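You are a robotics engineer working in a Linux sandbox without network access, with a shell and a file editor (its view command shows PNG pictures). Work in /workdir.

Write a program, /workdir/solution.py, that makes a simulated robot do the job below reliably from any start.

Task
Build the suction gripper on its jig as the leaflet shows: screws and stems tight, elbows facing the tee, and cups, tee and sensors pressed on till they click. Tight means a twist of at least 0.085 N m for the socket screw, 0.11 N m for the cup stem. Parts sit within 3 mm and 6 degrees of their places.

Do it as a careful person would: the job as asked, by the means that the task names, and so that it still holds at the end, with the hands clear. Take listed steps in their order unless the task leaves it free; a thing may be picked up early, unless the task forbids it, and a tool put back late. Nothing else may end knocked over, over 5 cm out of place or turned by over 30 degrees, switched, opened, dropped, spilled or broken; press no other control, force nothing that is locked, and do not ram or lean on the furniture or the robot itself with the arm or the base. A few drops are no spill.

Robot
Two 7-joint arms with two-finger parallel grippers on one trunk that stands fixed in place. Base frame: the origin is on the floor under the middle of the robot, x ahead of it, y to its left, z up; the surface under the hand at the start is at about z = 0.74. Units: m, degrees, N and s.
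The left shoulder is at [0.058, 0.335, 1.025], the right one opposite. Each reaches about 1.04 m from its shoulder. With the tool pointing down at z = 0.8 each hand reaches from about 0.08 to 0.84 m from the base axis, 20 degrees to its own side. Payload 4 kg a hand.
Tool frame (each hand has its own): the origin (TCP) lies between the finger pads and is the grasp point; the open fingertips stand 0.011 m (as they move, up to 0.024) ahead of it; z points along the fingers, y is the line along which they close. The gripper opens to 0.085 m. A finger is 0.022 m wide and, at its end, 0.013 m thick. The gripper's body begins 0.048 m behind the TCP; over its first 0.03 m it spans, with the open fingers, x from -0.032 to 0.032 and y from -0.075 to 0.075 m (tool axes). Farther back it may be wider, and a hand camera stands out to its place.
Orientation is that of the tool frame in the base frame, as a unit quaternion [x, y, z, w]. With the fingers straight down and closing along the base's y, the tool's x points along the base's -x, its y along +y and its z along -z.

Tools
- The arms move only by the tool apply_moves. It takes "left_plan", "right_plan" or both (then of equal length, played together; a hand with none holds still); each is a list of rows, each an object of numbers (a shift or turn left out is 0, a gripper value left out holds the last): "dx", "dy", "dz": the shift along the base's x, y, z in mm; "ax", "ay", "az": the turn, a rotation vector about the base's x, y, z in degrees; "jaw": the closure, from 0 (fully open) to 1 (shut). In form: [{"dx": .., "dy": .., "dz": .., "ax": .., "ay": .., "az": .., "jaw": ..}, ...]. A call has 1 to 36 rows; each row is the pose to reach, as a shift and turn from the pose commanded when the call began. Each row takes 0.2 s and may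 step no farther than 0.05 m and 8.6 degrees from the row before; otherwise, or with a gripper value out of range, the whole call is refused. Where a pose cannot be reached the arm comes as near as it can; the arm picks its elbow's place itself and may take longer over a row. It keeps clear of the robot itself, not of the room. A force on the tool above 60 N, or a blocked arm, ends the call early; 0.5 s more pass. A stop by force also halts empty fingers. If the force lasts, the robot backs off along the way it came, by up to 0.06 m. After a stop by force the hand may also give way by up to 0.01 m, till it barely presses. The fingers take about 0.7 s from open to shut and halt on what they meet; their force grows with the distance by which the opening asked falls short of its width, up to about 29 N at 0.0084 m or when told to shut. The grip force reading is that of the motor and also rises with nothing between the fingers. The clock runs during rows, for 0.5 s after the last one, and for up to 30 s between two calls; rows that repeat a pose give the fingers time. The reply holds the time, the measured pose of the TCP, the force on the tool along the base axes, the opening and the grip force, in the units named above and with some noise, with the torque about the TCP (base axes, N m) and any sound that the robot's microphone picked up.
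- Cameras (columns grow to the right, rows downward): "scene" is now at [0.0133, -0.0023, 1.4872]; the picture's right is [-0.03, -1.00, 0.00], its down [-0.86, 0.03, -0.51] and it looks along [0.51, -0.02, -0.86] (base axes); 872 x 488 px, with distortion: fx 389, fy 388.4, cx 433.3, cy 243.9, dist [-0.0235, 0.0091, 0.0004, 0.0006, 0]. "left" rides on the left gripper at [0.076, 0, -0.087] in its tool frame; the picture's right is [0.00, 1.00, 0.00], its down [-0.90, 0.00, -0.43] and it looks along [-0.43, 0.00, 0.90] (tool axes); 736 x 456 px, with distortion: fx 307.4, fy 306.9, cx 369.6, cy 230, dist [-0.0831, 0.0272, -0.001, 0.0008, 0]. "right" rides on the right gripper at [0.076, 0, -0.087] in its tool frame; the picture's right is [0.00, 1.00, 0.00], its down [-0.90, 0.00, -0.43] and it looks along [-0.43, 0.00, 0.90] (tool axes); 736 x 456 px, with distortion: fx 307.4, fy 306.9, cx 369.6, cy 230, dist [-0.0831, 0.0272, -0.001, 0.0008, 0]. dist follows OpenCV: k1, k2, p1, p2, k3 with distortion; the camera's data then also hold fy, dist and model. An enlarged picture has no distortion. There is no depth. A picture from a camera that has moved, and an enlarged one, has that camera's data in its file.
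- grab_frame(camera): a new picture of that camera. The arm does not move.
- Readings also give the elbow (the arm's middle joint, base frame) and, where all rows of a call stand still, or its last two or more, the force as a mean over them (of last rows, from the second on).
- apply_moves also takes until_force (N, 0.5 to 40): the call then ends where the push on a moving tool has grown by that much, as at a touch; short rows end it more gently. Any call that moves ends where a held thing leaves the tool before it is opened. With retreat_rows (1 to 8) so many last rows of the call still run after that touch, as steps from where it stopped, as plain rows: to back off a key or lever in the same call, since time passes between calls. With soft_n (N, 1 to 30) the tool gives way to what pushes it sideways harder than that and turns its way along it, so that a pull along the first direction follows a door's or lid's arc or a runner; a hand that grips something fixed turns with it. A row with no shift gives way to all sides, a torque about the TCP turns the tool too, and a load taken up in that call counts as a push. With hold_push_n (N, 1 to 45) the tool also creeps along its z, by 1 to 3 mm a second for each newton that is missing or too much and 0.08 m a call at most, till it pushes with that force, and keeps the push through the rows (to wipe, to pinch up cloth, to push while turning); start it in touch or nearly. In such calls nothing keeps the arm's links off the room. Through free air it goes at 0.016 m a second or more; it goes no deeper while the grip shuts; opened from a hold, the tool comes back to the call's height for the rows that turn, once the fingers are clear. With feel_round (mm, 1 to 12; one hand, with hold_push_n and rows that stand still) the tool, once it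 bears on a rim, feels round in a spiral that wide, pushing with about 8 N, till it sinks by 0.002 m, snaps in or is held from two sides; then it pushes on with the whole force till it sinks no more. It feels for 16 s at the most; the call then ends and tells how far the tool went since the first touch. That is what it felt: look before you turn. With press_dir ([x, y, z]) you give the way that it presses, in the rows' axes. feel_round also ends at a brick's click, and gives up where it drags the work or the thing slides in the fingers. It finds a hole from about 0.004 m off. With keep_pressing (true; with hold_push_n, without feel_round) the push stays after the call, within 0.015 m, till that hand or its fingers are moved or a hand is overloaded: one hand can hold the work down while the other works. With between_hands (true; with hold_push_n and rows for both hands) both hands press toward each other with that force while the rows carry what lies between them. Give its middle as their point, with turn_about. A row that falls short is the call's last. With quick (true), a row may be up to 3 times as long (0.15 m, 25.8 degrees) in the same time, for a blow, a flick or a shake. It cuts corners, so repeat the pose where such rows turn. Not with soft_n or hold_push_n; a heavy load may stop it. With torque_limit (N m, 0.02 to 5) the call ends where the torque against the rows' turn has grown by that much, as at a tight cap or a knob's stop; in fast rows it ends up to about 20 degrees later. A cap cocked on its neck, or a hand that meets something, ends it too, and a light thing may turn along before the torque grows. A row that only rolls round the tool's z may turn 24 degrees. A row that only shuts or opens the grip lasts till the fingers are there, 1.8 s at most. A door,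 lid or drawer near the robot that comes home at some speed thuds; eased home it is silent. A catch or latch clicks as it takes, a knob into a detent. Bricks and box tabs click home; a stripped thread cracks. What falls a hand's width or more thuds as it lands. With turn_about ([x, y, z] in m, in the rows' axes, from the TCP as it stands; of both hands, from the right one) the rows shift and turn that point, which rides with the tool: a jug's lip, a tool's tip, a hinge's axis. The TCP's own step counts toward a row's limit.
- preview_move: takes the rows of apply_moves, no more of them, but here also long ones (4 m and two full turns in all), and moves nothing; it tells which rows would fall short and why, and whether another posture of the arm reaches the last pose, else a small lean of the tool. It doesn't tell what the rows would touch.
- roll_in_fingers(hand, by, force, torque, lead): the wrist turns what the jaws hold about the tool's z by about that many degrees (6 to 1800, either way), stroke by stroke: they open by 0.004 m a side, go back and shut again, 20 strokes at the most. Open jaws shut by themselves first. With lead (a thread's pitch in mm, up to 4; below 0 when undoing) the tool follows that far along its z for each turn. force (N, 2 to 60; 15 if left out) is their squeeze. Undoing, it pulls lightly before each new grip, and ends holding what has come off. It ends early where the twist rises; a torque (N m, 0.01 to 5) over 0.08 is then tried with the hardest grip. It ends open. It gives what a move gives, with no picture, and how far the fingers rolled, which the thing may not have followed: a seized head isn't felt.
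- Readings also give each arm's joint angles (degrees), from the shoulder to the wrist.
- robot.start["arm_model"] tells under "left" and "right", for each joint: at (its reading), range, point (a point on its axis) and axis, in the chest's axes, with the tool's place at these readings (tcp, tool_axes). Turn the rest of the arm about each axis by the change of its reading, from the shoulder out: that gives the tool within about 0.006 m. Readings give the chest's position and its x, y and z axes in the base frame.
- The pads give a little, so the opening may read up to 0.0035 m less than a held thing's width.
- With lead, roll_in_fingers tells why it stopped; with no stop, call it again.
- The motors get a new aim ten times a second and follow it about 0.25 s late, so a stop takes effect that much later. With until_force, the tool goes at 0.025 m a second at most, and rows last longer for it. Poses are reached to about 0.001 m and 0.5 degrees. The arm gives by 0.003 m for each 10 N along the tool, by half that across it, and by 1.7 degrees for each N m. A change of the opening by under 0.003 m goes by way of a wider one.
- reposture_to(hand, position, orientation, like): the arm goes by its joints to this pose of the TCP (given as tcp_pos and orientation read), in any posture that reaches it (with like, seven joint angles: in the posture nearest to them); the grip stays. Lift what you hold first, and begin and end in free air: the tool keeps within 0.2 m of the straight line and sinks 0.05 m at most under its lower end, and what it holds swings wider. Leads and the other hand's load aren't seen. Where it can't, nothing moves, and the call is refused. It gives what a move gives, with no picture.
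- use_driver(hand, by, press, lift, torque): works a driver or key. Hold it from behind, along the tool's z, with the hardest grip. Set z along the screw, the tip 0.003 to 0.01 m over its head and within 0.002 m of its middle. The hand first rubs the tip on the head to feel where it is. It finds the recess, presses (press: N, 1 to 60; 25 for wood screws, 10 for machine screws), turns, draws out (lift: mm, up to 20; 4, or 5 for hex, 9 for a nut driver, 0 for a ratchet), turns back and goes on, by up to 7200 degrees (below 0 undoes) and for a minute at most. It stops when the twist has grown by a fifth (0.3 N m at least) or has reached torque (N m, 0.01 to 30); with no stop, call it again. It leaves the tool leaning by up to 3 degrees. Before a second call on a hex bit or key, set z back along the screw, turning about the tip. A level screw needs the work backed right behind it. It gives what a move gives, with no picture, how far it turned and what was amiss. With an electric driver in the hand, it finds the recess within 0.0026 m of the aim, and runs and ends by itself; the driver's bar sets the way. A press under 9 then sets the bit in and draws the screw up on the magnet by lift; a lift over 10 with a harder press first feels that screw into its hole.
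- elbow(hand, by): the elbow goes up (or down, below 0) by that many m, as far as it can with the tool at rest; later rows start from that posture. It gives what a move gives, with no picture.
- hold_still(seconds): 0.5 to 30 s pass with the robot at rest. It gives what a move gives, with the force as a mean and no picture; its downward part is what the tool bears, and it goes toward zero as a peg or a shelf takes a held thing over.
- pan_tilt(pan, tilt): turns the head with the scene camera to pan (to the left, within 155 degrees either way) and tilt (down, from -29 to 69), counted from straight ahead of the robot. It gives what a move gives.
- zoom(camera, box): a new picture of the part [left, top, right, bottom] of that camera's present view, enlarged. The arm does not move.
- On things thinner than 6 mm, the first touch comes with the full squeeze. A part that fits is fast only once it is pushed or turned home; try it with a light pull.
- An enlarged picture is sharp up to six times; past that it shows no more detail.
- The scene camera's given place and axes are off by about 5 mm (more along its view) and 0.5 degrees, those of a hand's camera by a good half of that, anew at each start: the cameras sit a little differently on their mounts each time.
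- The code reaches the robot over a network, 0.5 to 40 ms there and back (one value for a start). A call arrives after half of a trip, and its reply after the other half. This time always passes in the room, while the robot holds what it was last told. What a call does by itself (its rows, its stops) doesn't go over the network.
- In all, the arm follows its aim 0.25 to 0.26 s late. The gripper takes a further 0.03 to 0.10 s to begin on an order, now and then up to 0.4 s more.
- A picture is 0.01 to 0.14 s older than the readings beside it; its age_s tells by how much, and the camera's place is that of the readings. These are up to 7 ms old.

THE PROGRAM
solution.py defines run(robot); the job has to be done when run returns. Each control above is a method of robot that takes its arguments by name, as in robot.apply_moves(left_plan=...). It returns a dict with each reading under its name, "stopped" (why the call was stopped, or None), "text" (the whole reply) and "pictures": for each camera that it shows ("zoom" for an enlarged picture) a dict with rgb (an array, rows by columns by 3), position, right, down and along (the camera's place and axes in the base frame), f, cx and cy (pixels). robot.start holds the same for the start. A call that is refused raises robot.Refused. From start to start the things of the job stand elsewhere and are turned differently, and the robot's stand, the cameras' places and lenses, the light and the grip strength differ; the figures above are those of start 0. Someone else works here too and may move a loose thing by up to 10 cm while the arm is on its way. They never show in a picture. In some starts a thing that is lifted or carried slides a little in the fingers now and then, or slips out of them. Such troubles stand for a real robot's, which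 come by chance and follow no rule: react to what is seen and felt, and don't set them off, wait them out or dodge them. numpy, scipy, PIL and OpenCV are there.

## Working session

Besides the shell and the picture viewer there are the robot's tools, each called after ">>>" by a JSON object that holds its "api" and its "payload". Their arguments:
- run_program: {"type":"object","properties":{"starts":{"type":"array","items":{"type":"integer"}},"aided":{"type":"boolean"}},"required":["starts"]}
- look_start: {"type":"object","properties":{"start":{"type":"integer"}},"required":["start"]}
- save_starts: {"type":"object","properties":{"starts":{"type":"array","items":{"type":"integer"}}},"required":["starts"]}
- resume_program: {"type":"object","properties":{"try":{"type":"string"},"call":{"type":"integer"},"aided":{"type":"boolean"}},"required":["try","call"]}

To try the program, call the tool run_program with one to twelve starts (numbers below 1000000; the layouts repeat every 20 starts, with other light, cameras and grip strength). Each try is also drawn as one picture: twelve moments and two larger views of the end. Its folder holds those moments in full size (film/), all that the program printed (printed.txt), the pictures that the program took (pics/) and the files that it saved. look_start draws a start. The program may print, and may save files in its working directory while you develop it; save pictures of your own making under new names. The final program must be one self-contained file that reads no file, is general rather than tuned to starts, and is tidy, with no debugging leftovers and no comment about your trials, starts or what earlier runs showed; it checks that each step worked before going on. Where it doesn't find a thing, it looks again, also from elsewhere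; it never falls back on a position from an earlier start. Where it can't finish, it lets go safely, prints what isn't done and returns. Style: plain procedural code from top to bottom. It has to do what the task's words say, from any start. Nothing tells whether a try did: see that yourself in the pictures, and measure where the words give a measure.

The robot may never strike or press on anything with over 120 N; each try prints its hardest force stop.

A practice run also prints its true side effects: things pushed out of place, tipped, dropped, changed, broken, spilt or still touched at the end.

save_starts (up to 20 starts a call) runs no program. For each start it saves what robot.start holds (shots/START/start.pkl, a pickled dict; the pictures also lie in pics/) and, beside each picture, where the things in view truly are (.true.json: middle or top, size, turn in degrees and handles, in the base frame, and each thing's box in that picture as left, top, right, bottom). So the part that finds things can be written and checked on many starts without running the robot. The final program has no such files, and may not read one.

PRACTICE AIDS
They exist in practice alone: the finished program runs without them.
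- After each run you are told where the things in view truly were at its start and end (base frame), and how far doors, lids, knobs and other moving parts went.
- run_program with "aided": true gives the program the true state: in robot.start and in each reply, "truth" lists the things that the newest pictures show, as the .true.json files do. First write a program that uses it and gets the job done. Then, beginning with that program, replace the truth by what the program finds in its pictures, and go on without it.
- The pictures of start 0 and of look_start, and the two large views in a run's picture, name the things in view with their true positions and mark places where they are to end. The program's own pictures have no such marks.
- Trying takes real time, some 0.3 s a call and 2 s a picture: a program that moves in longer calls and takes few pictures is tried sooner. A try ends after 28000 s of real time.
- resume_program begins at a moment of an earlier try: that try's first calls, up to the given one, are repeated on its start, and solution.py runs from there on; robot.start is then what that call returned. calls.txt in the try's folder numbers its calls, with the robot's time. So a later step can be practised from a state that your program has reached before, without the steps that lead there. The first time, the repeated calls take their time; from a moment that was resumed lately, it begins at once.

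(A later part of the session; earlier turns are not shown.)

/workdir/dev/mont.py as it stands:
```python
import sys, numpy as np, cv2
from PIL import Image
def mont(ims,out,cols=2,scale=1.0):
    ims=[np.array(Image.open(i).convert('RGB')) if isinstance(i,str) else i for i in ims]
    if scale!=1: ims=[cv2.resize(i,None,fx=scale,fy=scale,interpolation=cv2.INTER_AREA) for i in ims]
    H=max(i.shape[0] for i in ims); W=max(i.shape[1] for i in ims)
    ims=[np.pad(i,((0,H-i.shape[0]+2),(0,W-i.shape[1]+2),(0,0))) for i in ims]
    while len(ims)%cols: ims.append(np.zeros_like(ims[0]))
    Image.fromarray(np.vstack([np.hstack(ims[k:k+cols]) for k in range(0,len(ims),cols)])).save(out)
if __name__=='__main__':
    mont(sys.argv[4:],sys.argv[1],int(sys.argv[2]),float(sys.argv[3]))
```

```bash
cd /workdir && ls && wc -l src/* dev/* && nproc && free -g
```

```text
dev
mont.py
pics
runs
shots
solution.py
src
start0
stats.py
v
  202 src/a_geometry.py
   28 src/b_parts.py
  102 src/c_vision.py
  159 src/d_arms.py
   12 dev/an1.py
   49 dev/an2.py
   66 dev/an3.py
   26 dev/an4.py
   29 dev/an5.py
   32 dev/an6.py
   14 dev/an7.py
    8 dev/an8.py
    6 dev/an9.py
   52 dev/base.py
   84 dev/fit.py
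   17 dev/hooks.py
   31 dev/lib.py
   11 dev/mont.py
   42 dev/probe.py
    8 dev/show.py
  978 total
2
               total        used        free      shared  buff/cache   available
Mem:               3           0           3           0           0           3
Swap:              0           0           0
```

```bash
cd /workdir && cat src/a_geometry.py src/b_parts.py
```

```text
"""Builds the suction gripper on its jig, in the order of the leaflet.

Lengths are in mm, angles in degrees, and a pose is a 4 x 4 matrix in the base frame.
A part's own frame has its origin in the middle of its foot and z up, as it sits when built in.
"""
import cv2
import numpy as np
from scipy import ndimage
from scipy.spatial.transform import Rotation

inv = np.linalg.inv
norm = np.linalg.norm


# ---------------------------------------------------------------- poses

def pose(x=0.0, y=0.0, z=0.0, yaw=0.0, pitch=0.0, roll=0.0):
    result = np.eye(4)
    result[:3, :3] = Rotation.from_euler("ZYX", [yaw, pitch, roll], degrees=True).as_matrix()
    result[:3, 3] = x, y, z
    return result


def nudged(start, shift=(0, 0, 0), turn=(0, 0, 0)):
    """The pose shifted, and turned about its own origin, both along the outer axes."""
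    result = start.copy()
    result[:3, :3] = Rotation.from_rotvec(np.radians(turn)).as_matrix() @ start[:3, :3]
    result[:3, 3] += shift
    return result


def at_height(start, z):
    return nudged(start, (0, 0, z - start[2, 3]))


def turn_between(start, end):
    return np.degrees(Rotation.from_matrix(end[:3, :3] @ start[:3, :3].T).as_rotvec())


def carried(frame, points):
    return np.asarray(points, float) @ frame[:3, :3].T + frame[:3, 3]


def unit(vectors):
    return vectors / np.maximum(norm(vectors, axis=-1, keepdims=True), 1e-9)


def heading(vector):
    return np.degrees(np.arctan2(vector[1], vector[0]))


def angle_between(a, b):
    return np.degrees(np.arccos(np.clip(unit(np.asarray(a, float)) @ unit(np.asarray(b, float)), -1, 1)))


def lean(frame):
    return angle_between(frame[:3, 2], (0, 0, 1))


def wrapped(angle, period=360.0):
    return (angle + period / 2) % period - period / 2


# ---------------------------------------------------------------- shapes
# A shape is a set of convex bodies: "planes" bound them, "skin" holds points on them
# (place, normal, colour) and "edges" holds points on their edges (place, direction,
# the normals of the two faces, and whether the edge shows only as an outline).

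SIDES = 20
PLAIN, DARK, RED, GREEN, BLUE, BRASS, ORANGE = range(7)
NOTHING = dict(planes=np.zeros((0, SIDES + 2, 4)), edges=np.zeros((0, 13)), skin=np.zeros((0, 7)),
               corners=np.zeros((0, 3)))


def spaced(a, b, step):
    count = max(int(norm(np.subtract(b, a)) / step + 0.5), 1)
    return a + np.outer((np.arange(count) + 0.5) / count, np.subtract(b, a))


def around(count, radius, z):
    angles = np.arange(count) * 2 * np.pi / count
    return np.c_[radius * np.cos(angles), radius * np.sin(angles), np.full(count, z)]


def rows_of(*columns):
    count = max(len(column) for column in columns if np.ndim(column) == 2)
    return np.hstack([np.broadcast_to(column, (count, np.shape(column)[-1])) for column in columns])


def bounds(lower, upper):
    sides = unit(np.cross(np.roll(lower, -1, 0) - lower, upper - lower))
    planes = np.vstack([np.c_[sides, (sides * lower).sum(1)], [0, 0, -1, -lower[0, 2]], [0, 0, 1, upper[0, 2]]])
    return np.pad(planes, ((0, SIDES - len(lower)), (0, 0)), mode="edge")


def prism(lower, upper, colour=PLAIN):
    """The body between two level polygons."""
    planes = bounds(lower, upper)
    step = np.clip(np.ptp(np.vstack([lower, upper]), axis=0).max() / 50, 0.8, 4.0)
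    edges, skin = [], []
    for i in range(len(lower)):
        j = (i + 1) % len(lower)
        for a, b, other in ((lower[i], lower[j], (0, 0, -1)), (upper[i], upper[j], (0, 0, 1)),
                            (lower[j], upper[j], planes[j, :3])):
            edges.append(rows_of(spaced(a, b, step), unit(b - a), planes[i, :3], other, [0]))
        for a, b in zip(spaced(lower[i], lower[j], 4 * step), spaced(upper[i], upper[j], 4 * step)):
            skin.append(rows_of(spaced(a, b, 4 * step), planes[i, :3], [colour]))
            for rim, level, facing in ((a, lower, -1), (b, upper, 1)):
                skin.append(rows_of([0.7 * rim + 0.3 * level.mean(0)], (0, 0, facing), [colour]))
    return dict(planes=planes[None], edges=np.vstack(edges), skin=np.vstack(skin), corners=np.vstack([lower, upper]))


def box(x0, x1, y0, y1, z0, z1, colour=PLAIN):
    corners = np.array([[x0, y0], [x1, y0], [x1, y1], [x0, y1]], float)
    return prism(rows_of(corners, [z0]), rows_of(corners, [z1]), colour)


def turned(*profile, step=0.8):
    """A round body from its profile, foot first: (radius, height), with a colour wherever a new one begins."""
    points = np.array([point[:2] for point in profile], float)
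    normals = np.vstack([(0, -1), unit(np.diff(points, axis=0))[:, ::-1] * (1, -1), (0, 1)])
    planes, edges, skin, corners, colour = [], [], [], [], PLAIN
    for i, (radius, z) in enumerate(points):
        count = int(2 * np.pi * radius / step)
        soft = normals[i] @ normals[i + 1] > 0.5 and not (i and len(profile[i]) > 2)
        colour = profile[i][2] if len(profile[i]) > 2 else colour
        edges.append(rows_of(around(count, radius, z), np.cross((0, 0, 1), around(count, 1, 0)),
                             around(count, *normals[i]), around(count, *normals[i + 1]), [soft]))
        corners.append(around(8, radius, z))
        if i in (0, len(points) - 1):
            skin.append(rows_of(around(12, 0.8 * radius, z), (0, 0, 1 if i else -1), [colour]))
        if i + 1 < len(points) and points[i + 1, 1] > z:
            planes.append(bounds(around(SIDES, radius, z), around(SIDES, *points[i + 1])))
            faces = around(96, *normals[i + 1])[1::2]
            slope = unit(points[i + 1] - points[i])
            for point in spaced(points[i], points[i + 1], step):
                edges.append(rows_of(around(48, *point), around(48, *slope), faces, np.roll(faces, 1, 0), [1]))
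            for point in spaced(points[i], points[i + 1], 4 * step):
                skin.append(rows_of(around(12, *point), around(12, *normals[i + 1]), [colour]))
    return dict(planes=np.array(planes), edges=np.vstack(edges), skin=np.vstack(skin), corners=np.vstack(corners))


def circle(x, y, z, radius, facing=1, step=1.0):
    """The rim of a hole, or a mark, on a face that looks up (1) or down (-1)."""
    count = int(2 * np.pi * radius / step)
    return dict(NOTHING, edges=rows_of(around(count, radius, z) + (x, y, 0), np.cross((0, 0, 1), around(count, 1, 0)),
                                       (0, 0, facing), (0, 0, facing), [0]))


def joined(*shapes):
    return {key: np.concatenate([shape[key] for shape in (NOTHING, *shapes)]) for key in NOTHING}


def placed(shape, frame):
    turn, shift = frame[:3, :3].T, frame[:3, 3]
    normals = shape["planes"][..., :3] @ turn
    edges, skin = shape["edges"], shape["skin"]
    return dict(planes=np.dstack([normals, shape["planes"][..., 3] + normals @ shift]),
                edges=np.c_[edges[:, :3] @ turn + shift, (edges[:, 3:12].reshape(-1, 3) @ turn).reshape(-1, 9),
                            edges[:, 12]],
                skin=np.c_[skin[:, :3] @ turn + shift, skin[:, 3:6] @ turn, skin[:, 6]],
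                corners=shape["corners"] @ turn + shift)


def in_sight(points, eye, planes):
    """Tells for each point whether no body stands between it and the eye."""
    if not len(planes) or not len(points):
        return np.ones(len(points), bool)
    flat = planes.reshape(-1, 4).astype(np.float32)
    at_point = points.astype(np.float32) @ flat[:, :3].T - flat[:, 3] + 0.2
    at_eye = flat[:, :3] @ eye.astype(np.float32) - flat[:, 3]
    fall = at_point - at_eye
    crossing = at_point / np.where(fall == 0, np.float32(1e-6), fall)
    shape = (len(points), *planes.shape[:2])
    enters = np.where(fall > 0, crossing, np.float32(0)).reshape(shape).max(2)
    leaves = np.where(fall <= 0, crossing, np.float32(1)).reshape(shape).min(2)
    return ~(np.maximum(enters, 0) < np.minimum(leaves, 1)).any(1)


def outline(shape, frame, eye, screen=NOTHING, most=500):
    """The shape's edges that the eye can see when it stands at this pose, in the shape's frame."""
    edges = shape["edges"]
    own_eye = carried(inv(frame), eye)
    ray = own_eye - edges[:, :3]
    first, second = (ray * edges[:, 6:9]).sum(1) > 0, (ray * edges[:, 9:12]).sum(1) > 0
    edges = thinned(edges[np.where(edges[:, 12] > 0, first ^ second, first | second)], most)
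    edges = edges[in_sight(edges[:, :3], own_eye, shape["planes"])]
    return edges[in_sight(carried(frame, edges[:, :3]), eye, screen["planes"]), :6]


def thinned(rows, most):
    return rows if len(rows) <= most else rows[np.linspace(0, len(rows) - 1, most).astype(int)]


def gap(points, planes):
    """The least distance from the points to the bodies; below 0 where a point is inside one."""
    if not len(planes) or not len(points):
        return np.inf
    flat = planes.reshape(-1, 4).astype(np.float32)
    beyond = points.astype(np.float32) @ flat[:, :3].T - flat[:, 3]
    return float(beyond.reshape(len(points), *planes.shape[:2]).max(2).min())


# ---------------------------------------------------------------- the parts

def both(make):
    return joined(make(-1), make(1))


def sideways(shape, z, yaw=0):
    return placed(shape, pose(z=z, yaw=yaw, pitch=90))


BLOCK = joined(box(-26, 26, -22, 22, 0, 40), circle(0, 0, 0, 10.3, -1),
               both(lambda s: joined(circle(18 * s, 0, 40, 3.3), circle(0, 14 * s, 40, 4.4))))
DOWEL = turned((2.8, 0), (4, 1.8), (4, 22.2), (2.8, 24))
BAR = joined(box(-100, 100, -21.8, 21.8, 0, 8, RED), both(lambda f: joined(
    circle(0, 0, 4 + 4 * f, 4.28, f, 2),
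    *(circle(s * x, s * y, 4 + 4 * f, r, f, 2) for s in (-1, 1)
      for x, y, r in ((18, 0, 3.5), (0, 14, 4.4), (55, 0, 4.28), (55, 0, 7.8), (87, 0, 4.28))))))
SCREW = turned((3, 0, DARK), (3, 14), (5, 14), (5, 19.4), (4.4, 20))
STEM = joined(turned((4, 0), (4, 8)), prism(around(6, 9.8, 8), around(6, 9.8, 20)), turned((4.3, 20), (4.3, 48), (3, 50)))
ELBOW = joined(turned((8.3, 0, DARK), (9, 0.7), (9, 12.3), (8.3, 13)), circle(0, 0, 13, 5.4), circle(0, 0, 0, 5.4, -1),
               sideways(turned((6, 6, DARK), (6, 20), (6.3, 20.2, BLUE), (6.3, 23)), 6.5))
SPACER = joined(turned((8, 0, BRASS), (8, 10)), circle(0, 0, 10, 5.2), circle(0, 0, 0, 5.2, -1))
CUP = turned((8, 0, GREEN), (8, 7.6), (7, 8), (9.5, 10.6), (7, 13.5), (11, 17.8))
TEE = joined(turned((4, 0), (4, 8), (7, 8, DARK), (7, 35), (6, 36)), both(lambda s: sideways(
    turned((5.5, 4, DARK), (5.5, 12.5), (6, 12.7, BLUE), (6, 14.5), (3, 14.5, PLAIN), (3, 30.5)), 25.5, 90 + 90 * s)))
SENSOR = turned((4, 0), (4, 8), (6, 8), (6, 41, ORANGE), (6, 52), (5, 53))
```

```bash
cd /workdir && cat src/c_vision.py src/d_arms.py dev/lib.py dev/hooks.py solution.py | tail -n +1 | head -520
```

```text
# ---------------------------------------------------------------- finding shapes in pictures

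def project(picture, points):
    local = carried(inv(picture["camera"]), points)
    return local[..., :2] / np.maximum(local[..., 2:], 1.0) * picture["f"] + picture["centre"]


def sampled(image, pixels, border=cv2.BORDER_CONSTANT):
    pixels = np.clip(pixels, -9999, 9999).astype(np.float32)
    return cv2.remap(image, pixels[..., 0], pixels[..., 1], cv2.INTER_LINEAR, borderMode=border)


def pixels_per_mm(picture, point):
    return picture["f"] / max(carried(inv(picture["camera"]), point)[2], 1.0)


def drawn(picture, edges, frame):
    """Where these edges fall in the picture, and their directions there."""
    pixels = project(picture, carried(frame, edges[:, :3]))
    return pixels, unit(project(picture, carried(frame, edges[:, :3] + 0.1 * edges[:, 3:6])) - pixels)


def within(picture, pixels, margin=4):
    return ((pixels > margin) & (pixels < np.array(picture["rgb"].shape[1::-1]) - margin)).all(-1)


def tones(picture):
    if "tones" not in picture:
        picture["tones"] = cv2.GaussianBlur(np.sqrt(picture["rgb"].astype(np.float32) + 4), (0, 0), 1.0)
    return picture["tones"]


def edge_field(picture, blur):
    """For each pixel, the doubled direction of the edges near it, weak ones counting almost as strong ones."""
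    if "field" not in picture:
        across, along = (cv2.Sobel(tones(picture), cv2.CV_32F, *order) / 8 for order in ((1, 0), (0, 1)))
        field = np.dstack([(across ** 2 - along ** 2).sum(2), 2 * (across * along).sum(2)])
        strength = np.sqrt(norm(field, axis=2, keepdims=True)) + 1e-6
        picture["field"] = field / (strength * (strength + 0.15))
    return cv2.GaussianBlur(picture["field"], (0, 0), blur)


def edge_offsets(picture, pixels, directions, reach):
    """How far beside each pixel the picture has an edge of that direction, and whether it has one."""
    normals = directions[:, ::-1] * (1, -1)
    steps = np.arange(-reach - 2, reach + 2.01, 0.5)
    line = pixels[:, None] + steps[None, :, None] * normals[:, None]
    profile = sum(sampled(tones(picture), line + aside * directions[:, None], cv2.BORDER_REPLICATE)
                  for aside in (-3, -1.5, 0, 1.5, 3)) / 5
    slope = 2 * norm(ndimage.gaussian_filter1d(profile, 1.2, axis=1, order=1, mode="nearest"), axis=2)
    before, here, after = slope[:, 3:-5], slope[:, 4:-4], slope[:, 5:-3]
    merit = np.where((here >= before) & (here >= after) & (here > 0.07), here / (here + 0.3), 0)
    best = np.argmax(merit * np.exp(-(steps[4:-4] / reach) ** 2), axis=1)
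    rows = np.arange(len(pixels))
    before, here, after = before[rows, best], here[rows, best], after[rows, best]
    offsets = steps[4:-4][best] + 0.25 * (before - after) / np.minimum(before - 2 * here + after, -1e-6)
    return offsets, normals, merit[rows, best] * within(picture, pixels)


def fitted(pictures, shape, guess, slack, screen=NOTHING, reach=2.0, prior=None):
    """Moves the shape from the guess on to the edges in the pictures.

    slack holds how far it may be from the prior: three shifts and three turns along the outer axes.
    Gives the pose, and the share of the shape's visible edges that the pictures bear out.
    """
    prior = guess if prior is None else prior
    slack = np.maximum(np.array(slack, float), 1e-3)
    frame, share = guess, 0.0
    for stage in (1.0, 0.6, 0.35, 0.15, 0.0):
        rows, wants, merits, widths = [], [], [], []
        for picture in pictures:
            edges = outline(shape, frame, picture["camera"][:3, 3], screen, 900)
            pixels, directions = drawn(picture, edges, frame)
            shown = within(picture, pixels)
            if shown.sum() < 6:
                continue
            edges, pixels, directions = edges[shown], pixels[shown], directions[shown]
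            points = carried(frame, edges[:, :3])
            scale = pixels_per_mm(picture, points.mean(0))
            width = max(stage * reach * scale, 0.35 * scale, 2.0)
            offsets, normals, merit = edge_offsets(picture, pixels, directions, np.ceil(width))
            pull = np.stack([((project(picture, points + axis * 0.01) - pixels) * normals).sum(1) * 100
                             for axis in np.eye(3)], 1)
            rows.append(np.c_[pull, np.radians(np.cross(points - frame[:3, 3], pull))])
            wants.append(offsets)
            merits.append(merit)
            widths.append(np.full(len(merit), width))
        if not rows:
            return guess, 0.0
        rows, wants, merits, widths = (np.concatenate(item) for item in (rows, wants, merits, widths))
        astray = np.r_[frame[:3, 3] - prior[:3, 3], turn_between(prior, frame)]
        step = np.zeros(6)
        for _ in range(8):
            weights = merits / (1 + (3 * (wants - rows @ step) / widths) ** 2) ** 2 / widths ** 2
            weights *= min(1.0, 150 / len(weights))
            step = np.linalg.solve(rows.T * weights @ rows + np.diag(slack ** -2),
                                   rows.T * weights @ wants - astray / slack ** 2)
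        frame = nudged(frame, step[:3], step[3:])
        share = float(np.mean(np.minimum(merits * 2.5, 1) * (np.abs(wants - rows @ step) < 0.55 * widths)))
    return frame, share


# ---------------------------------------------------------------- the arms

HANDS = ("left", "right")
SIDE = dict(left=1, right=-1)
OTHER = dict(left="right", right="left")
WIDE = 85.0
STATE = {}


def act(control, **arguments):
    reply = getattr(STATE["robot"], control)(**arguments)
    if "left_tcp_pos" in reply:
        STATE["reading"] = reply
    return reply


def reading(hand, name):
    return np.array(STATE["reading"][f"{hand}_{name}"], float)


def tool(hand):
    result = pose(*reading(hand, "tcp_pos") * 1000)
    result[:3, :3] = Rotation.from_quat(reading(hand, "orientation")).as_matrix()
    return result


def opening(hand):
    return float(reading(hand, "opening")) * 1000


def downward(x, y, z, yaw):
    return pose(x, y, z, yaw, 180)


def tool_yaw(frame):
    return heading(frame[:3, 1]) - 90


def tip(width):
    """How far the fingertips stand ahead of the tool's origin at this opening."""
    return np.sqrt(57.15 ** 2 - (width / 2 - 5.9) ** 2) - 32.77


def jaw(width):
    return float(np.clip((85.3 - width) / 85.7, 0, 1))


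def posture(hand, goal, margin=8):
    """Joint angles that reach the pose with the elbow up and a little outward, or None."""
    model = STATE["robot"].start["arm_model"][hand]
    joints = np.array(model["point"]) * 1000
    upper, fore = norm(joints[3] - joints[1]), norm(joints[5] - joints[3])
    shoulder = joints[1] + np.array(STATE["robot"].start["chest position"]) * 1000
    span = goal[:3, 3] - goal[:3, 2] * norm(np.array(model["tcp"]) * 1000 - joints[5]) - shoulder
    if not abs(upper - fore) + 1 < norm(span) < upper + fore - 12:
        return None
    bend = 180 - np.degrees(np.arccos((upper ** 2 + fore ** 2 - span @ span) / (2 * upper * fore)))
    lift = np.degrees(np.arcsin(fore * np.sin(np.radians(bend)) / norm(span)))
    limits = np.array(model["range"])
    for swivel in (20, 35, 5, 50, -10):
        arm = Rotation.from_euler("ZYZ", [heading(span), angle_between(span, (0, 0, 1)), -SIDE[hand] * swivel],
                                  degrees=True) * Rotation.from_euler("y", -lift, degrees=True)
        wrist = (arm * Rotation.from_euler("y", bend, degrees=True)).inv() * Rotation.from_matrix(goal[:3, :3])
        angles = np.r_[arm.as_euler("ZYZ", degrees=True), bend, wrist.as_euler("ZYZ", degrees=True) + (0, 0, 180)]
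        angles = wrapped(angles * (-SIDE[hand], 1, SIDE[hand], 1, SIDE[hand], 1, SIDE[hand]))
        if (angles > limits[:, 0] + margin).all() and (angles < limits[:, 1] - margin).all():
            return angles
    return None


def row(shift=(0, 0, 0), turn=(0, 0, 0), width=None):
    result = dict(zip(("dx", "dy", "dz", "ax", "ay", "az"), map(float, (*shift, *turn))))
    return result if width is None else dict(result, jaw=jaw(width))


def play(hand, rows, **options):
    return act("apply_moves", **{f"{hand}_plan": rows}, **options)


def shift_by(hand, shift, step=40.0, **options):
    count = int(np.clip(np.ceil(norm(shift) / step), 1, 36))
    return play(hand, [row(np.multiply(shift, (i + 1) / count)) for i in range(count)], **options)


def glide(hand, goal, width=None, step=40.0, **options):
    """Moves the tool in a straight line, turning it the way round that the wrist can follow."""
    start = tool(hand)
    angles = posture(hand, goal)
    spin = 0.0 if angles is None else SIDE[hand] * (reading(hand, "joint angles")[6] - angles[6])
    spin = spin * -start[2, 2] if abs(spin) > 90 else 0.0
    spin += turn_between(nudged(start, turn=(0, 0, spin)), goal)[2] * (spin != 0)
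    rest = turn_between(nudged(start, turn=(0, 0, spin)), goal)
    shift = goal[:3, 3] - start[:3, 3]
    count = int(max(norm(shift) / step, (abs(spin) + norm(rest)) / 8.2)) + 1
    rows = []
    for part in np.arange(1, min(count, 35) + 1) / count:
        turn = Rotation.from_rotvec(np.radians(rest * part)) * Rotation.from_euler("z", spin * part, degrees=True)
        rows.append(row(shift * part, np.degrees(turn.as_rotvec()), width))
    reply = play(hand, rows if "until_force" in options else rows + rows[-1:], **options)
    return glide(hand, goal, width, step, **options) if count > 35 and not reply["stopped"] else reply


def arrived(hand, goal, shift=3.0, turn=2.0):
    return norm(tool(hand)[:3, 3] - goal[:3, 3]) < shift and norm(turn_between(tool(hand), goal)) < turn


def swing(hand, goal):
    """Goes through free air by the joints, which also brings the elbow back to its place."""
    angles = posture(hand, goal)
    try:
        act("reposture_to", hand=hand, position=(goal[:3, 3] / 1000).tolist(),
            orientation=Rotation.from_matrix(goal[:3, :3]).as_quat().tolist(),
            **({} if angles is None else dict(like=angles.tolist())))
    except STATE["robot"].Refused:
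        glide(hand, goal)


def set_opening(hand, width):
    """Opens or shuts the fingers; 0 gives the hardest grip."""
    play(hand, [row(width=width if width else -1)])
    return opening(hand)


def parked(hand):
    return downward(370, 450 * SIDE[hand], 980, 30 * SIDE[hand])


# ---------------------------------------------------------------- the cameras

NOMINAL_MOUNT = pose(76, 0, -87, pitch=-25.52) @ pose(yaw=90)
MOUNTS = {}


def camera_pose(data):
    result = np.eye(4)
    result[:3] = np.c_[data["right"], data["down"], data["along"], np.array(data["position"]) * 1000]
    return result


def photo(camera, point=None, span=None):
    """A picture without distortion; with a point, enlarged till it shows about span mm from top to bottom there."""
    lens = STATE["robot"].start["pictures"][camera]
    size = np.array(lens["rgb"].shape[1::-1], float)
    middle, half = size / 2, size / 2
    if point is not None:
        local = carried(inv(tool(camera) @ MOUNTS[camera] if camera in HANDS else camera_pose(lens)), point)
        aside = local[:2] / local[2]
        half = size / 2 * np.clip(span / local[2] * lens["f"] / size[1], 1 / 6, 1)
        middle = aside * (1 + lens.get("dist", [0])[0] * min(aside @ aside, 1)) * lens["f"] + (lens["cx"], lens["cy"])
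        middle = np.clip(middle, half, size - half)
    data = act("zoom", camera=camera, box=[*(middle - half).tolist(), *(middle + half).tolist()])["pictures"]["zoom"]
    picture = dict(rgb=np.asarray(data["rgb"]), f=data["f"], centre=np.array([data["cx"], data["cy"]]), source=camera)
    if camera not in HANDS:
        return dict(picture, camera=MOUNTS[camera] @ camera_pose(data))
    holder = camera_pose(data) @ inv(NOMINAL_MOUNT)
    holder = nudged(holder, (tool(camera)[:3, 3] - holder[:3, 3]) / 2, turn_between(holder, tool(camera)) / 2)
    return dict(picture, tool=holder, camera=holder @ MOUNTS[camera])

import sys,pickle,glob,json,time
sys.path.insert(0,'/workdir/dev')
from mont import mont
for _f in sorted(glob.glob('/workdir/src/[a-z]_*.py')): exec(compile(open(_f).read(),_f,'exec'))
np.set_printoptions(suppress=True,precision=2,linewidth=170)
def oldpic(entry):
    import fit as F
    q=F.corr(entry); c=np.eye(4); c[:3,:3]=np.stack([q['right'],q['down'],q['along']],1); c[:3,3]=q['position']*1000
    return dict(rgb=q['rgb'],camera=c,f=q['f'],centre=np.array([q['cx'],q['cy']]))
def overlay(pic,shape,frame,screen=NOTHING,im=None,col=(255,0,255),crop=None,size=None):
    im=pic['rgb'].copy() if im is None else im
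    e=outline(shape,frame,pic['camera'][:3,3],screen,1500); px=drawn(pic,e,frame)[0] if len(e) else np.zeros((0,2))
    k=1;o=np.zeros(2)
    if crop:
        c=project(pic,carried(frame,shape['corners'])); m=(c.min(0)+c.max(0))/2; half=np.ptp(c,axis=0).max()/2*crop; k=size/2/half; o=m-half
        im=cv2.warpAffine(im,np.array([[k,0,-o[0]*k],[0,k,-o[1]*k]]),(size,size),flags=cv2.INTER_CUBIC)
    for u,v in (px-o)*k:
        if abs(u)<5000 and abs(v)<5000: cv2.circle(im,(int(round(u*16)),int(round(v*16))),14,col,-1,cv2.LINE_AA,4)
    return im
def label(im,t):
    im=np.ascontiguousarray(im); cv2.putText(im,t,(3,14),0,0.45,(0,0,0),3); cv2.putText(im,t,(3,14),0,0.45,(255,255,0),1); return im
def desc(T): return '(%.1f %.1f %.1f) yaw %.1f lean %.1f'%(*T[:3,3],heading(T[:3,0]),lean(T))
def load(run):
    run=glob.glob('/workdir/runs/'+run+'*')[0] if not run.startswith('/') else run
    out=[]
    with open(run+'/pics.pkl','rb') as f:
        while True:
            try: q=pickle.load(f)
            except EOFError: break
            q['rgb']=cv2.imdecode(q.pop('png'),1); out.append(q)
    return out

# ---- dev hooks
import pickle,sys,time
LOG=[]; TAG=['']
_photo=photo; _act=act
def act(control,**kw):
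    r=_act(control,**kw)
    if 'truth' in r: STATE['truth']=r['truth']
    return r
def photo(camera,point=None,span=None):
    p=_photo(camera,point,span)
    q={k:v for k,v in p.items() if k!='rgb'}; q['png']=cv2.imencode('.png',p['rgb'],[cv2.IMWRITE_PNG_COMPRESSION,1])[1]
    q.update(tag=TAG[0] or sys._getframe(1).f_code.co_name,point=point,truth=STATE.get('truth'),reading={k:v for k,v in STATE['reading'].items() if k not in('pictures','truth','text')},mount=MOUNTS[camera].copy())
    with open('pics.pkl','ab') as f: pickle.dump(q,f)
    LOG.append(0); p['n']=len(LOG)-1
    return p
def desc(T): return '(%.1f %.1f %.1f) yaw %.1f lean %.1f'%(*T[:3,3],heading(T[:3,0]),lean(T))
"""Builds the suction gripper on its jig, in the order of the leaflet.

Lengths are in mm, angles in degrees, and a pose is a 4 x 4 matrix in the base frame.
A part's own frame has its origin in the middle of its foot and z up, as it sits when built in.
"""
import cv2
import numpy as np
from scipy import ndimage
from scipy.spatial.transform import Rotation

inv = np.linalg.inv
norm = np.linalg.norm


# ---------------------------------------------------------------- poses

def pose(x=0.0, y=0.0, z=0.0, yaw=0.0, pitch=0.0, roll=0.0):
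    result = np.eye(4)
    result[:3, :3] = Rotation.from_euler("ZYX", [yaw, pitch, roll], degrees=True).as_matrix()
    result[:3, 3] = x, y, z
    return result


def nudged(start, shift=(0, 0, 0), turn=(0, 0, 0)):
    """The pose shifted, and turned about its own origin, both along the outer axes."""
    result = start.copy()
    result[:3, :3] = Rotation.from_rotvec(np.radians(turn)).as_matrix() @ start[:3, :3]
    result[:3, 3] += shift
    return result


def at_height(start, z):
    return nudged(start, (0, 0, z - start[2, 3]))


def turn_between(start, end):
    return np.degrees(Rotation.from_matrix(end[:3, :3] @ start[:3, :3].T).as_rotvec())


def carried(frame, points):
    return np.asarray(points, float) @ frame[:3, :3].T + frame[:3, 3]


def unit(vectors):
    return vectors / np.maximum(norm(vectors, axis=-1, keepdims=True), 1e-9)


def heading(vector):
    return np.degrees(np.arctan2(vector[1], vector[0]))


def angle_between(a, b):
    return np.degrees(np.arccos(np.clip(unit(np.asarray(a, float)) @ unit(np.asarray(b, float)), -1, 1)))


def lean(frame):
    return angle_between(frame[:3, 2], (0, 0, 1))


def wrapped(angle, period=360.0):
    return (angle + period / 2) % period - period / 2


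# ---------------------------------------------------------------- shapes
# A shape is a set of convex bodies: "planes" bound them, "skin" holds points on them
# (place, normal, colour) and "edges" holds points on their edges (place, direction,
# the normals of the two faces, and whether the edge shows only as an outline).

SIDES = 20
PLAIN, DARK, RED, GREEN, BLUE, BRASS, ORANGE = range(7)
NOTHING = dict(planes=np.zeros((0, SIDES + 2, 4)), edges=np.zeros((0, 13)), skin=np.zeros((0, 7)),
               corners=np.zeros((0, 3)))


def spaced(a, b, step):
    count = max(int(norm(np.subtract(b, a)) / step + 0.5), 1)
    return a + np.outer((np.arange(count) + 0.5) / count, np.subtract(b, a))


def around(count, radius, z):
    angles = np.arange(count) * 2 * np.pi / count
    return np.c_[radius * np.cos(angles), radius * np.sin(angles), np.full(count, z)]


def rows_of(*columns):
    count = max(len(column) for column in columns if np.ndim(column) == 2)
    return np.hstack([np.broadcast_to(column, (count, np.shape(column)[-1])) for column in columns])


def bounds(lower, upper):
    sides = unit(np.cross(np.roll(lower, -1, 0) - lower, upper - lower))
    planes = np.vstack([np.c_[sides, (sides * lower).sum(1)], [0, 0, -1, -lower[0, 2]], [0, 0, 1, upper[0, 2]]])
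    return np.pad(planes, ((0, SIDES - len(lower)), (0, 0)), mode="edge")


def prism(lower, upper, colour=PLAIN):
    """The body between two level polygons."""
    planes = bounds(lower, upper)
    step = np.clip(np.ptp(np.vstack([lower, upper]), axis=0).max() / 50, 0.8, 4.0)
    edges, skin = [], []
    for i in range(len(lower)):
        j = (i + 1) % len(lower)
        for a, b, other in ((lower[i], lower[j], (0, 0, -1)), (upper[i], upper[j], (0, 0, 1)),
                            (lower[j], upper[j], planes[j, :3])):
            edges.append(rows_of(spaced(a, b, step), unit(b - a), planes[i, :3], other, [0]))
        for a, b in zip(spaced(lower[i], lower[j], 4 * step), spaced(upper[i], upper[j], 4 * step)):
            skin.append(rows_of(spaced(a, b, 4 * step), planes[i, :3], [colour]))
            for rim, level, facing in ((a, lower, -1), (b, upper, 1)):
                skin.append(rows_of([0.7 * rim + 0.3 * level.mean(0)], (0, 0, facing), [colour]))
    return dict(planes=planes[None], edges=np.vstack(edges), skin=np.vstack(skin), corners=np.vstack([lower, upper]))


def box(x0, x1, y0, y1, z0, z1, colour=PLAIN):
    corners = np.array([[x0, y0], [x1, y0], [x1, y1], [x0, y1]], float)
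    return prism(rows_of(corners, [z0]), rows_of(corners, [z1]), colour)


def turned(*profile, step=0.8):
    """A round body from its profile, foot first: (radius, height), with a colour wherever a new one begins."""
    points = np.array([point[:2] for point in profile], float)
    normals = np.vstack([(0, -1), unit(np.diff(points, axis=0))[:, ::-1] * (1, -1), (0, 1)])
    planes, edges, skin, corners, colour = [], [], [], [], PLAIN
    for i, (radius, z) in enumerate(points):
        count = int(2 * np.pi * radius / step)
        soft = normals[i] @ normals[i + 1] > 0.5 and not (i and len(profile[i]) > 2)
        colour = profile[i][2] if len(profile[i]) > 2 else colour
        edges.append(rows_of(around(count, radius, z), np.cross((0, 0, 1), around(count, 1, 0)),
                             around(count, *normals[i]), around(count, *normals[i + 1]), [soft]))
        corners.append(around(8, radius, z))
        if i in (0, len(points) - 1):
            skin.append(rows_of(around(12, 0.8 * radius, z), (0, 0, 1 if i else -1), [colour]))
        if i + 1 < len(points) and points[i + 1, 1] > z:
            planes.append(bounds(around(SIDES, radius, z), around(SIDES, *points[i + 1])))
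            faces = around(96, *normals[i + 1])[1::2]
            slope = unit(points[i + 1] - points[i])
            for point in spaced(points[i], points[i + 1], step):
                edges.append(rows_of(around(48, *point), around(48, *slope), faces, np.roll(faces, 1, 0), [1]))
            for point in spaced(points[i], points[i + 1], 4 * step):
                skin.append(rows_of(around(12, *point), around(12, *normals[i + 1]), [colour]))
    return dict(planes=np.array(planes), edges=np.vstack(edges), skin=np.vstack(skin), corners=np.vstack(corners))


def circle(x, y, z, radius, facing=1, step=1.0):
    """The rim of a hole, or a mark, on a face that looks up (1) or down (-1)."""
    count = int(2 * np.pi * radius / step)
    return dict(NOTHING, edges=rows_of(around(count, radius, z) + (x, y, 0), np.cross((0, 0, 1), around(count, 1, 0)),
                                       (0, 0, facing), (0, 0, facing), [0]))


def joined(*shapes):
    return {key: np.concatenate([shape[key] for shape in (NOTHING, *shapes)]) for key in NOTHING}


def placed(shape, frame):
    turn, shift = frame[:3, :3].T, frame[:3, 3]
    normals = shape["planes"][..., :3] @ turn
    edges, skin = shape["edges"], shape["skin"]
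    return dict(planes=np.dstack([normals, shape["planes"][..., 3] + normals @ shift]),
                edges=np.c_[edges[:, :3] @ turn + shift, (edges[:, 3:12].reshape(-1, 3) @ turn).reshape(-1, 9),
                            edges[:, 12]],
                skin=np.c_[skin[:, :3] @ turn + shift, skin[:, 3:6] @ turn, skin[:, 6]],
                corners=shape["corners"] @ turn + shift)


def in_sight(points, eye, planes):
    """Tells for each point whether no body stands between it and the eye."""
    if not len(planes) or not len(points):
        return np.ones(len(points), bool)
    flat = planes.reshape(-1, 4).astype(np.float32)
    at_point = points.astype(np.float32) @ flat[:, :3].T - flat[:, 3] + 0.2
    at_eye = flat[:, :3] @ eye.astype(np.float32) - flat[:, 3]
    fall = at_point - at_eye
    crossing = at_point / np.where(fall == 0, np.float32(1e-6), fall)
    shape = (len(points), *planes.shape[:2])
    enters = np.where(fall > 0, crossing, np.float32(0)).reshape(shape).max(2)
    leaves = np.where(fall <= 0, crossing, np.float32(1)).reshape(shape).min(2)
    return ~(np.maximum(enters, 0) < np.minimum(leaves, 1)).any(1)


def outline(shape, frame, eye, screen=NOTHING, most=500):
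    """The shape's edges that the eye can see when it stands at this pose, in the shape's frame."""
    edges = shape["edges"]
    own_eye = carried(inv(frame), eye)
    ray = own_eye - edges[:, :3]
    first, second = (ray * edges[:, 6:9]).sum(1) > 0, (ray * edges[:, 9:12]).sum(1) > 0
    edges = thinned(edges[np.where(edges[:, 12] > 0, first ^ second, first | second)], most)
    edges = edges[in_sight(edges[:, :3], own_eye, shape["planes"])]
    return edges[in_sight(carried(frame, edges[:, :3]), eye, screen["planes"]), :6]


def thinned(rows, most):
    return rows if len(rows) <= most else rows[np.linspace(0, len(rows) - 1, most).astype(int)]


def gap(points, planes):
    """The least distance from the points to the bodies; below 0 where a point is inside one."""
    if not len(planes) or not len(points):
        return np.inf
    flat = planes.reshape(-1, 4).astype(np.float32)
    beyond = points.astype(np.float32) @ flat[:, :3].T - flat[:, 3]
    return float(beyond.reshape(len(points), *planes.shape[:2]).max(2).min())


# ---------------------------------------------------------------- the parts

def both(make):
    return joined(make(-1), make(1))


def sideways(shape, z, yaw=0):
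    return placed(shape, pose(z=z, yaw=yaw, pitch=90))
```

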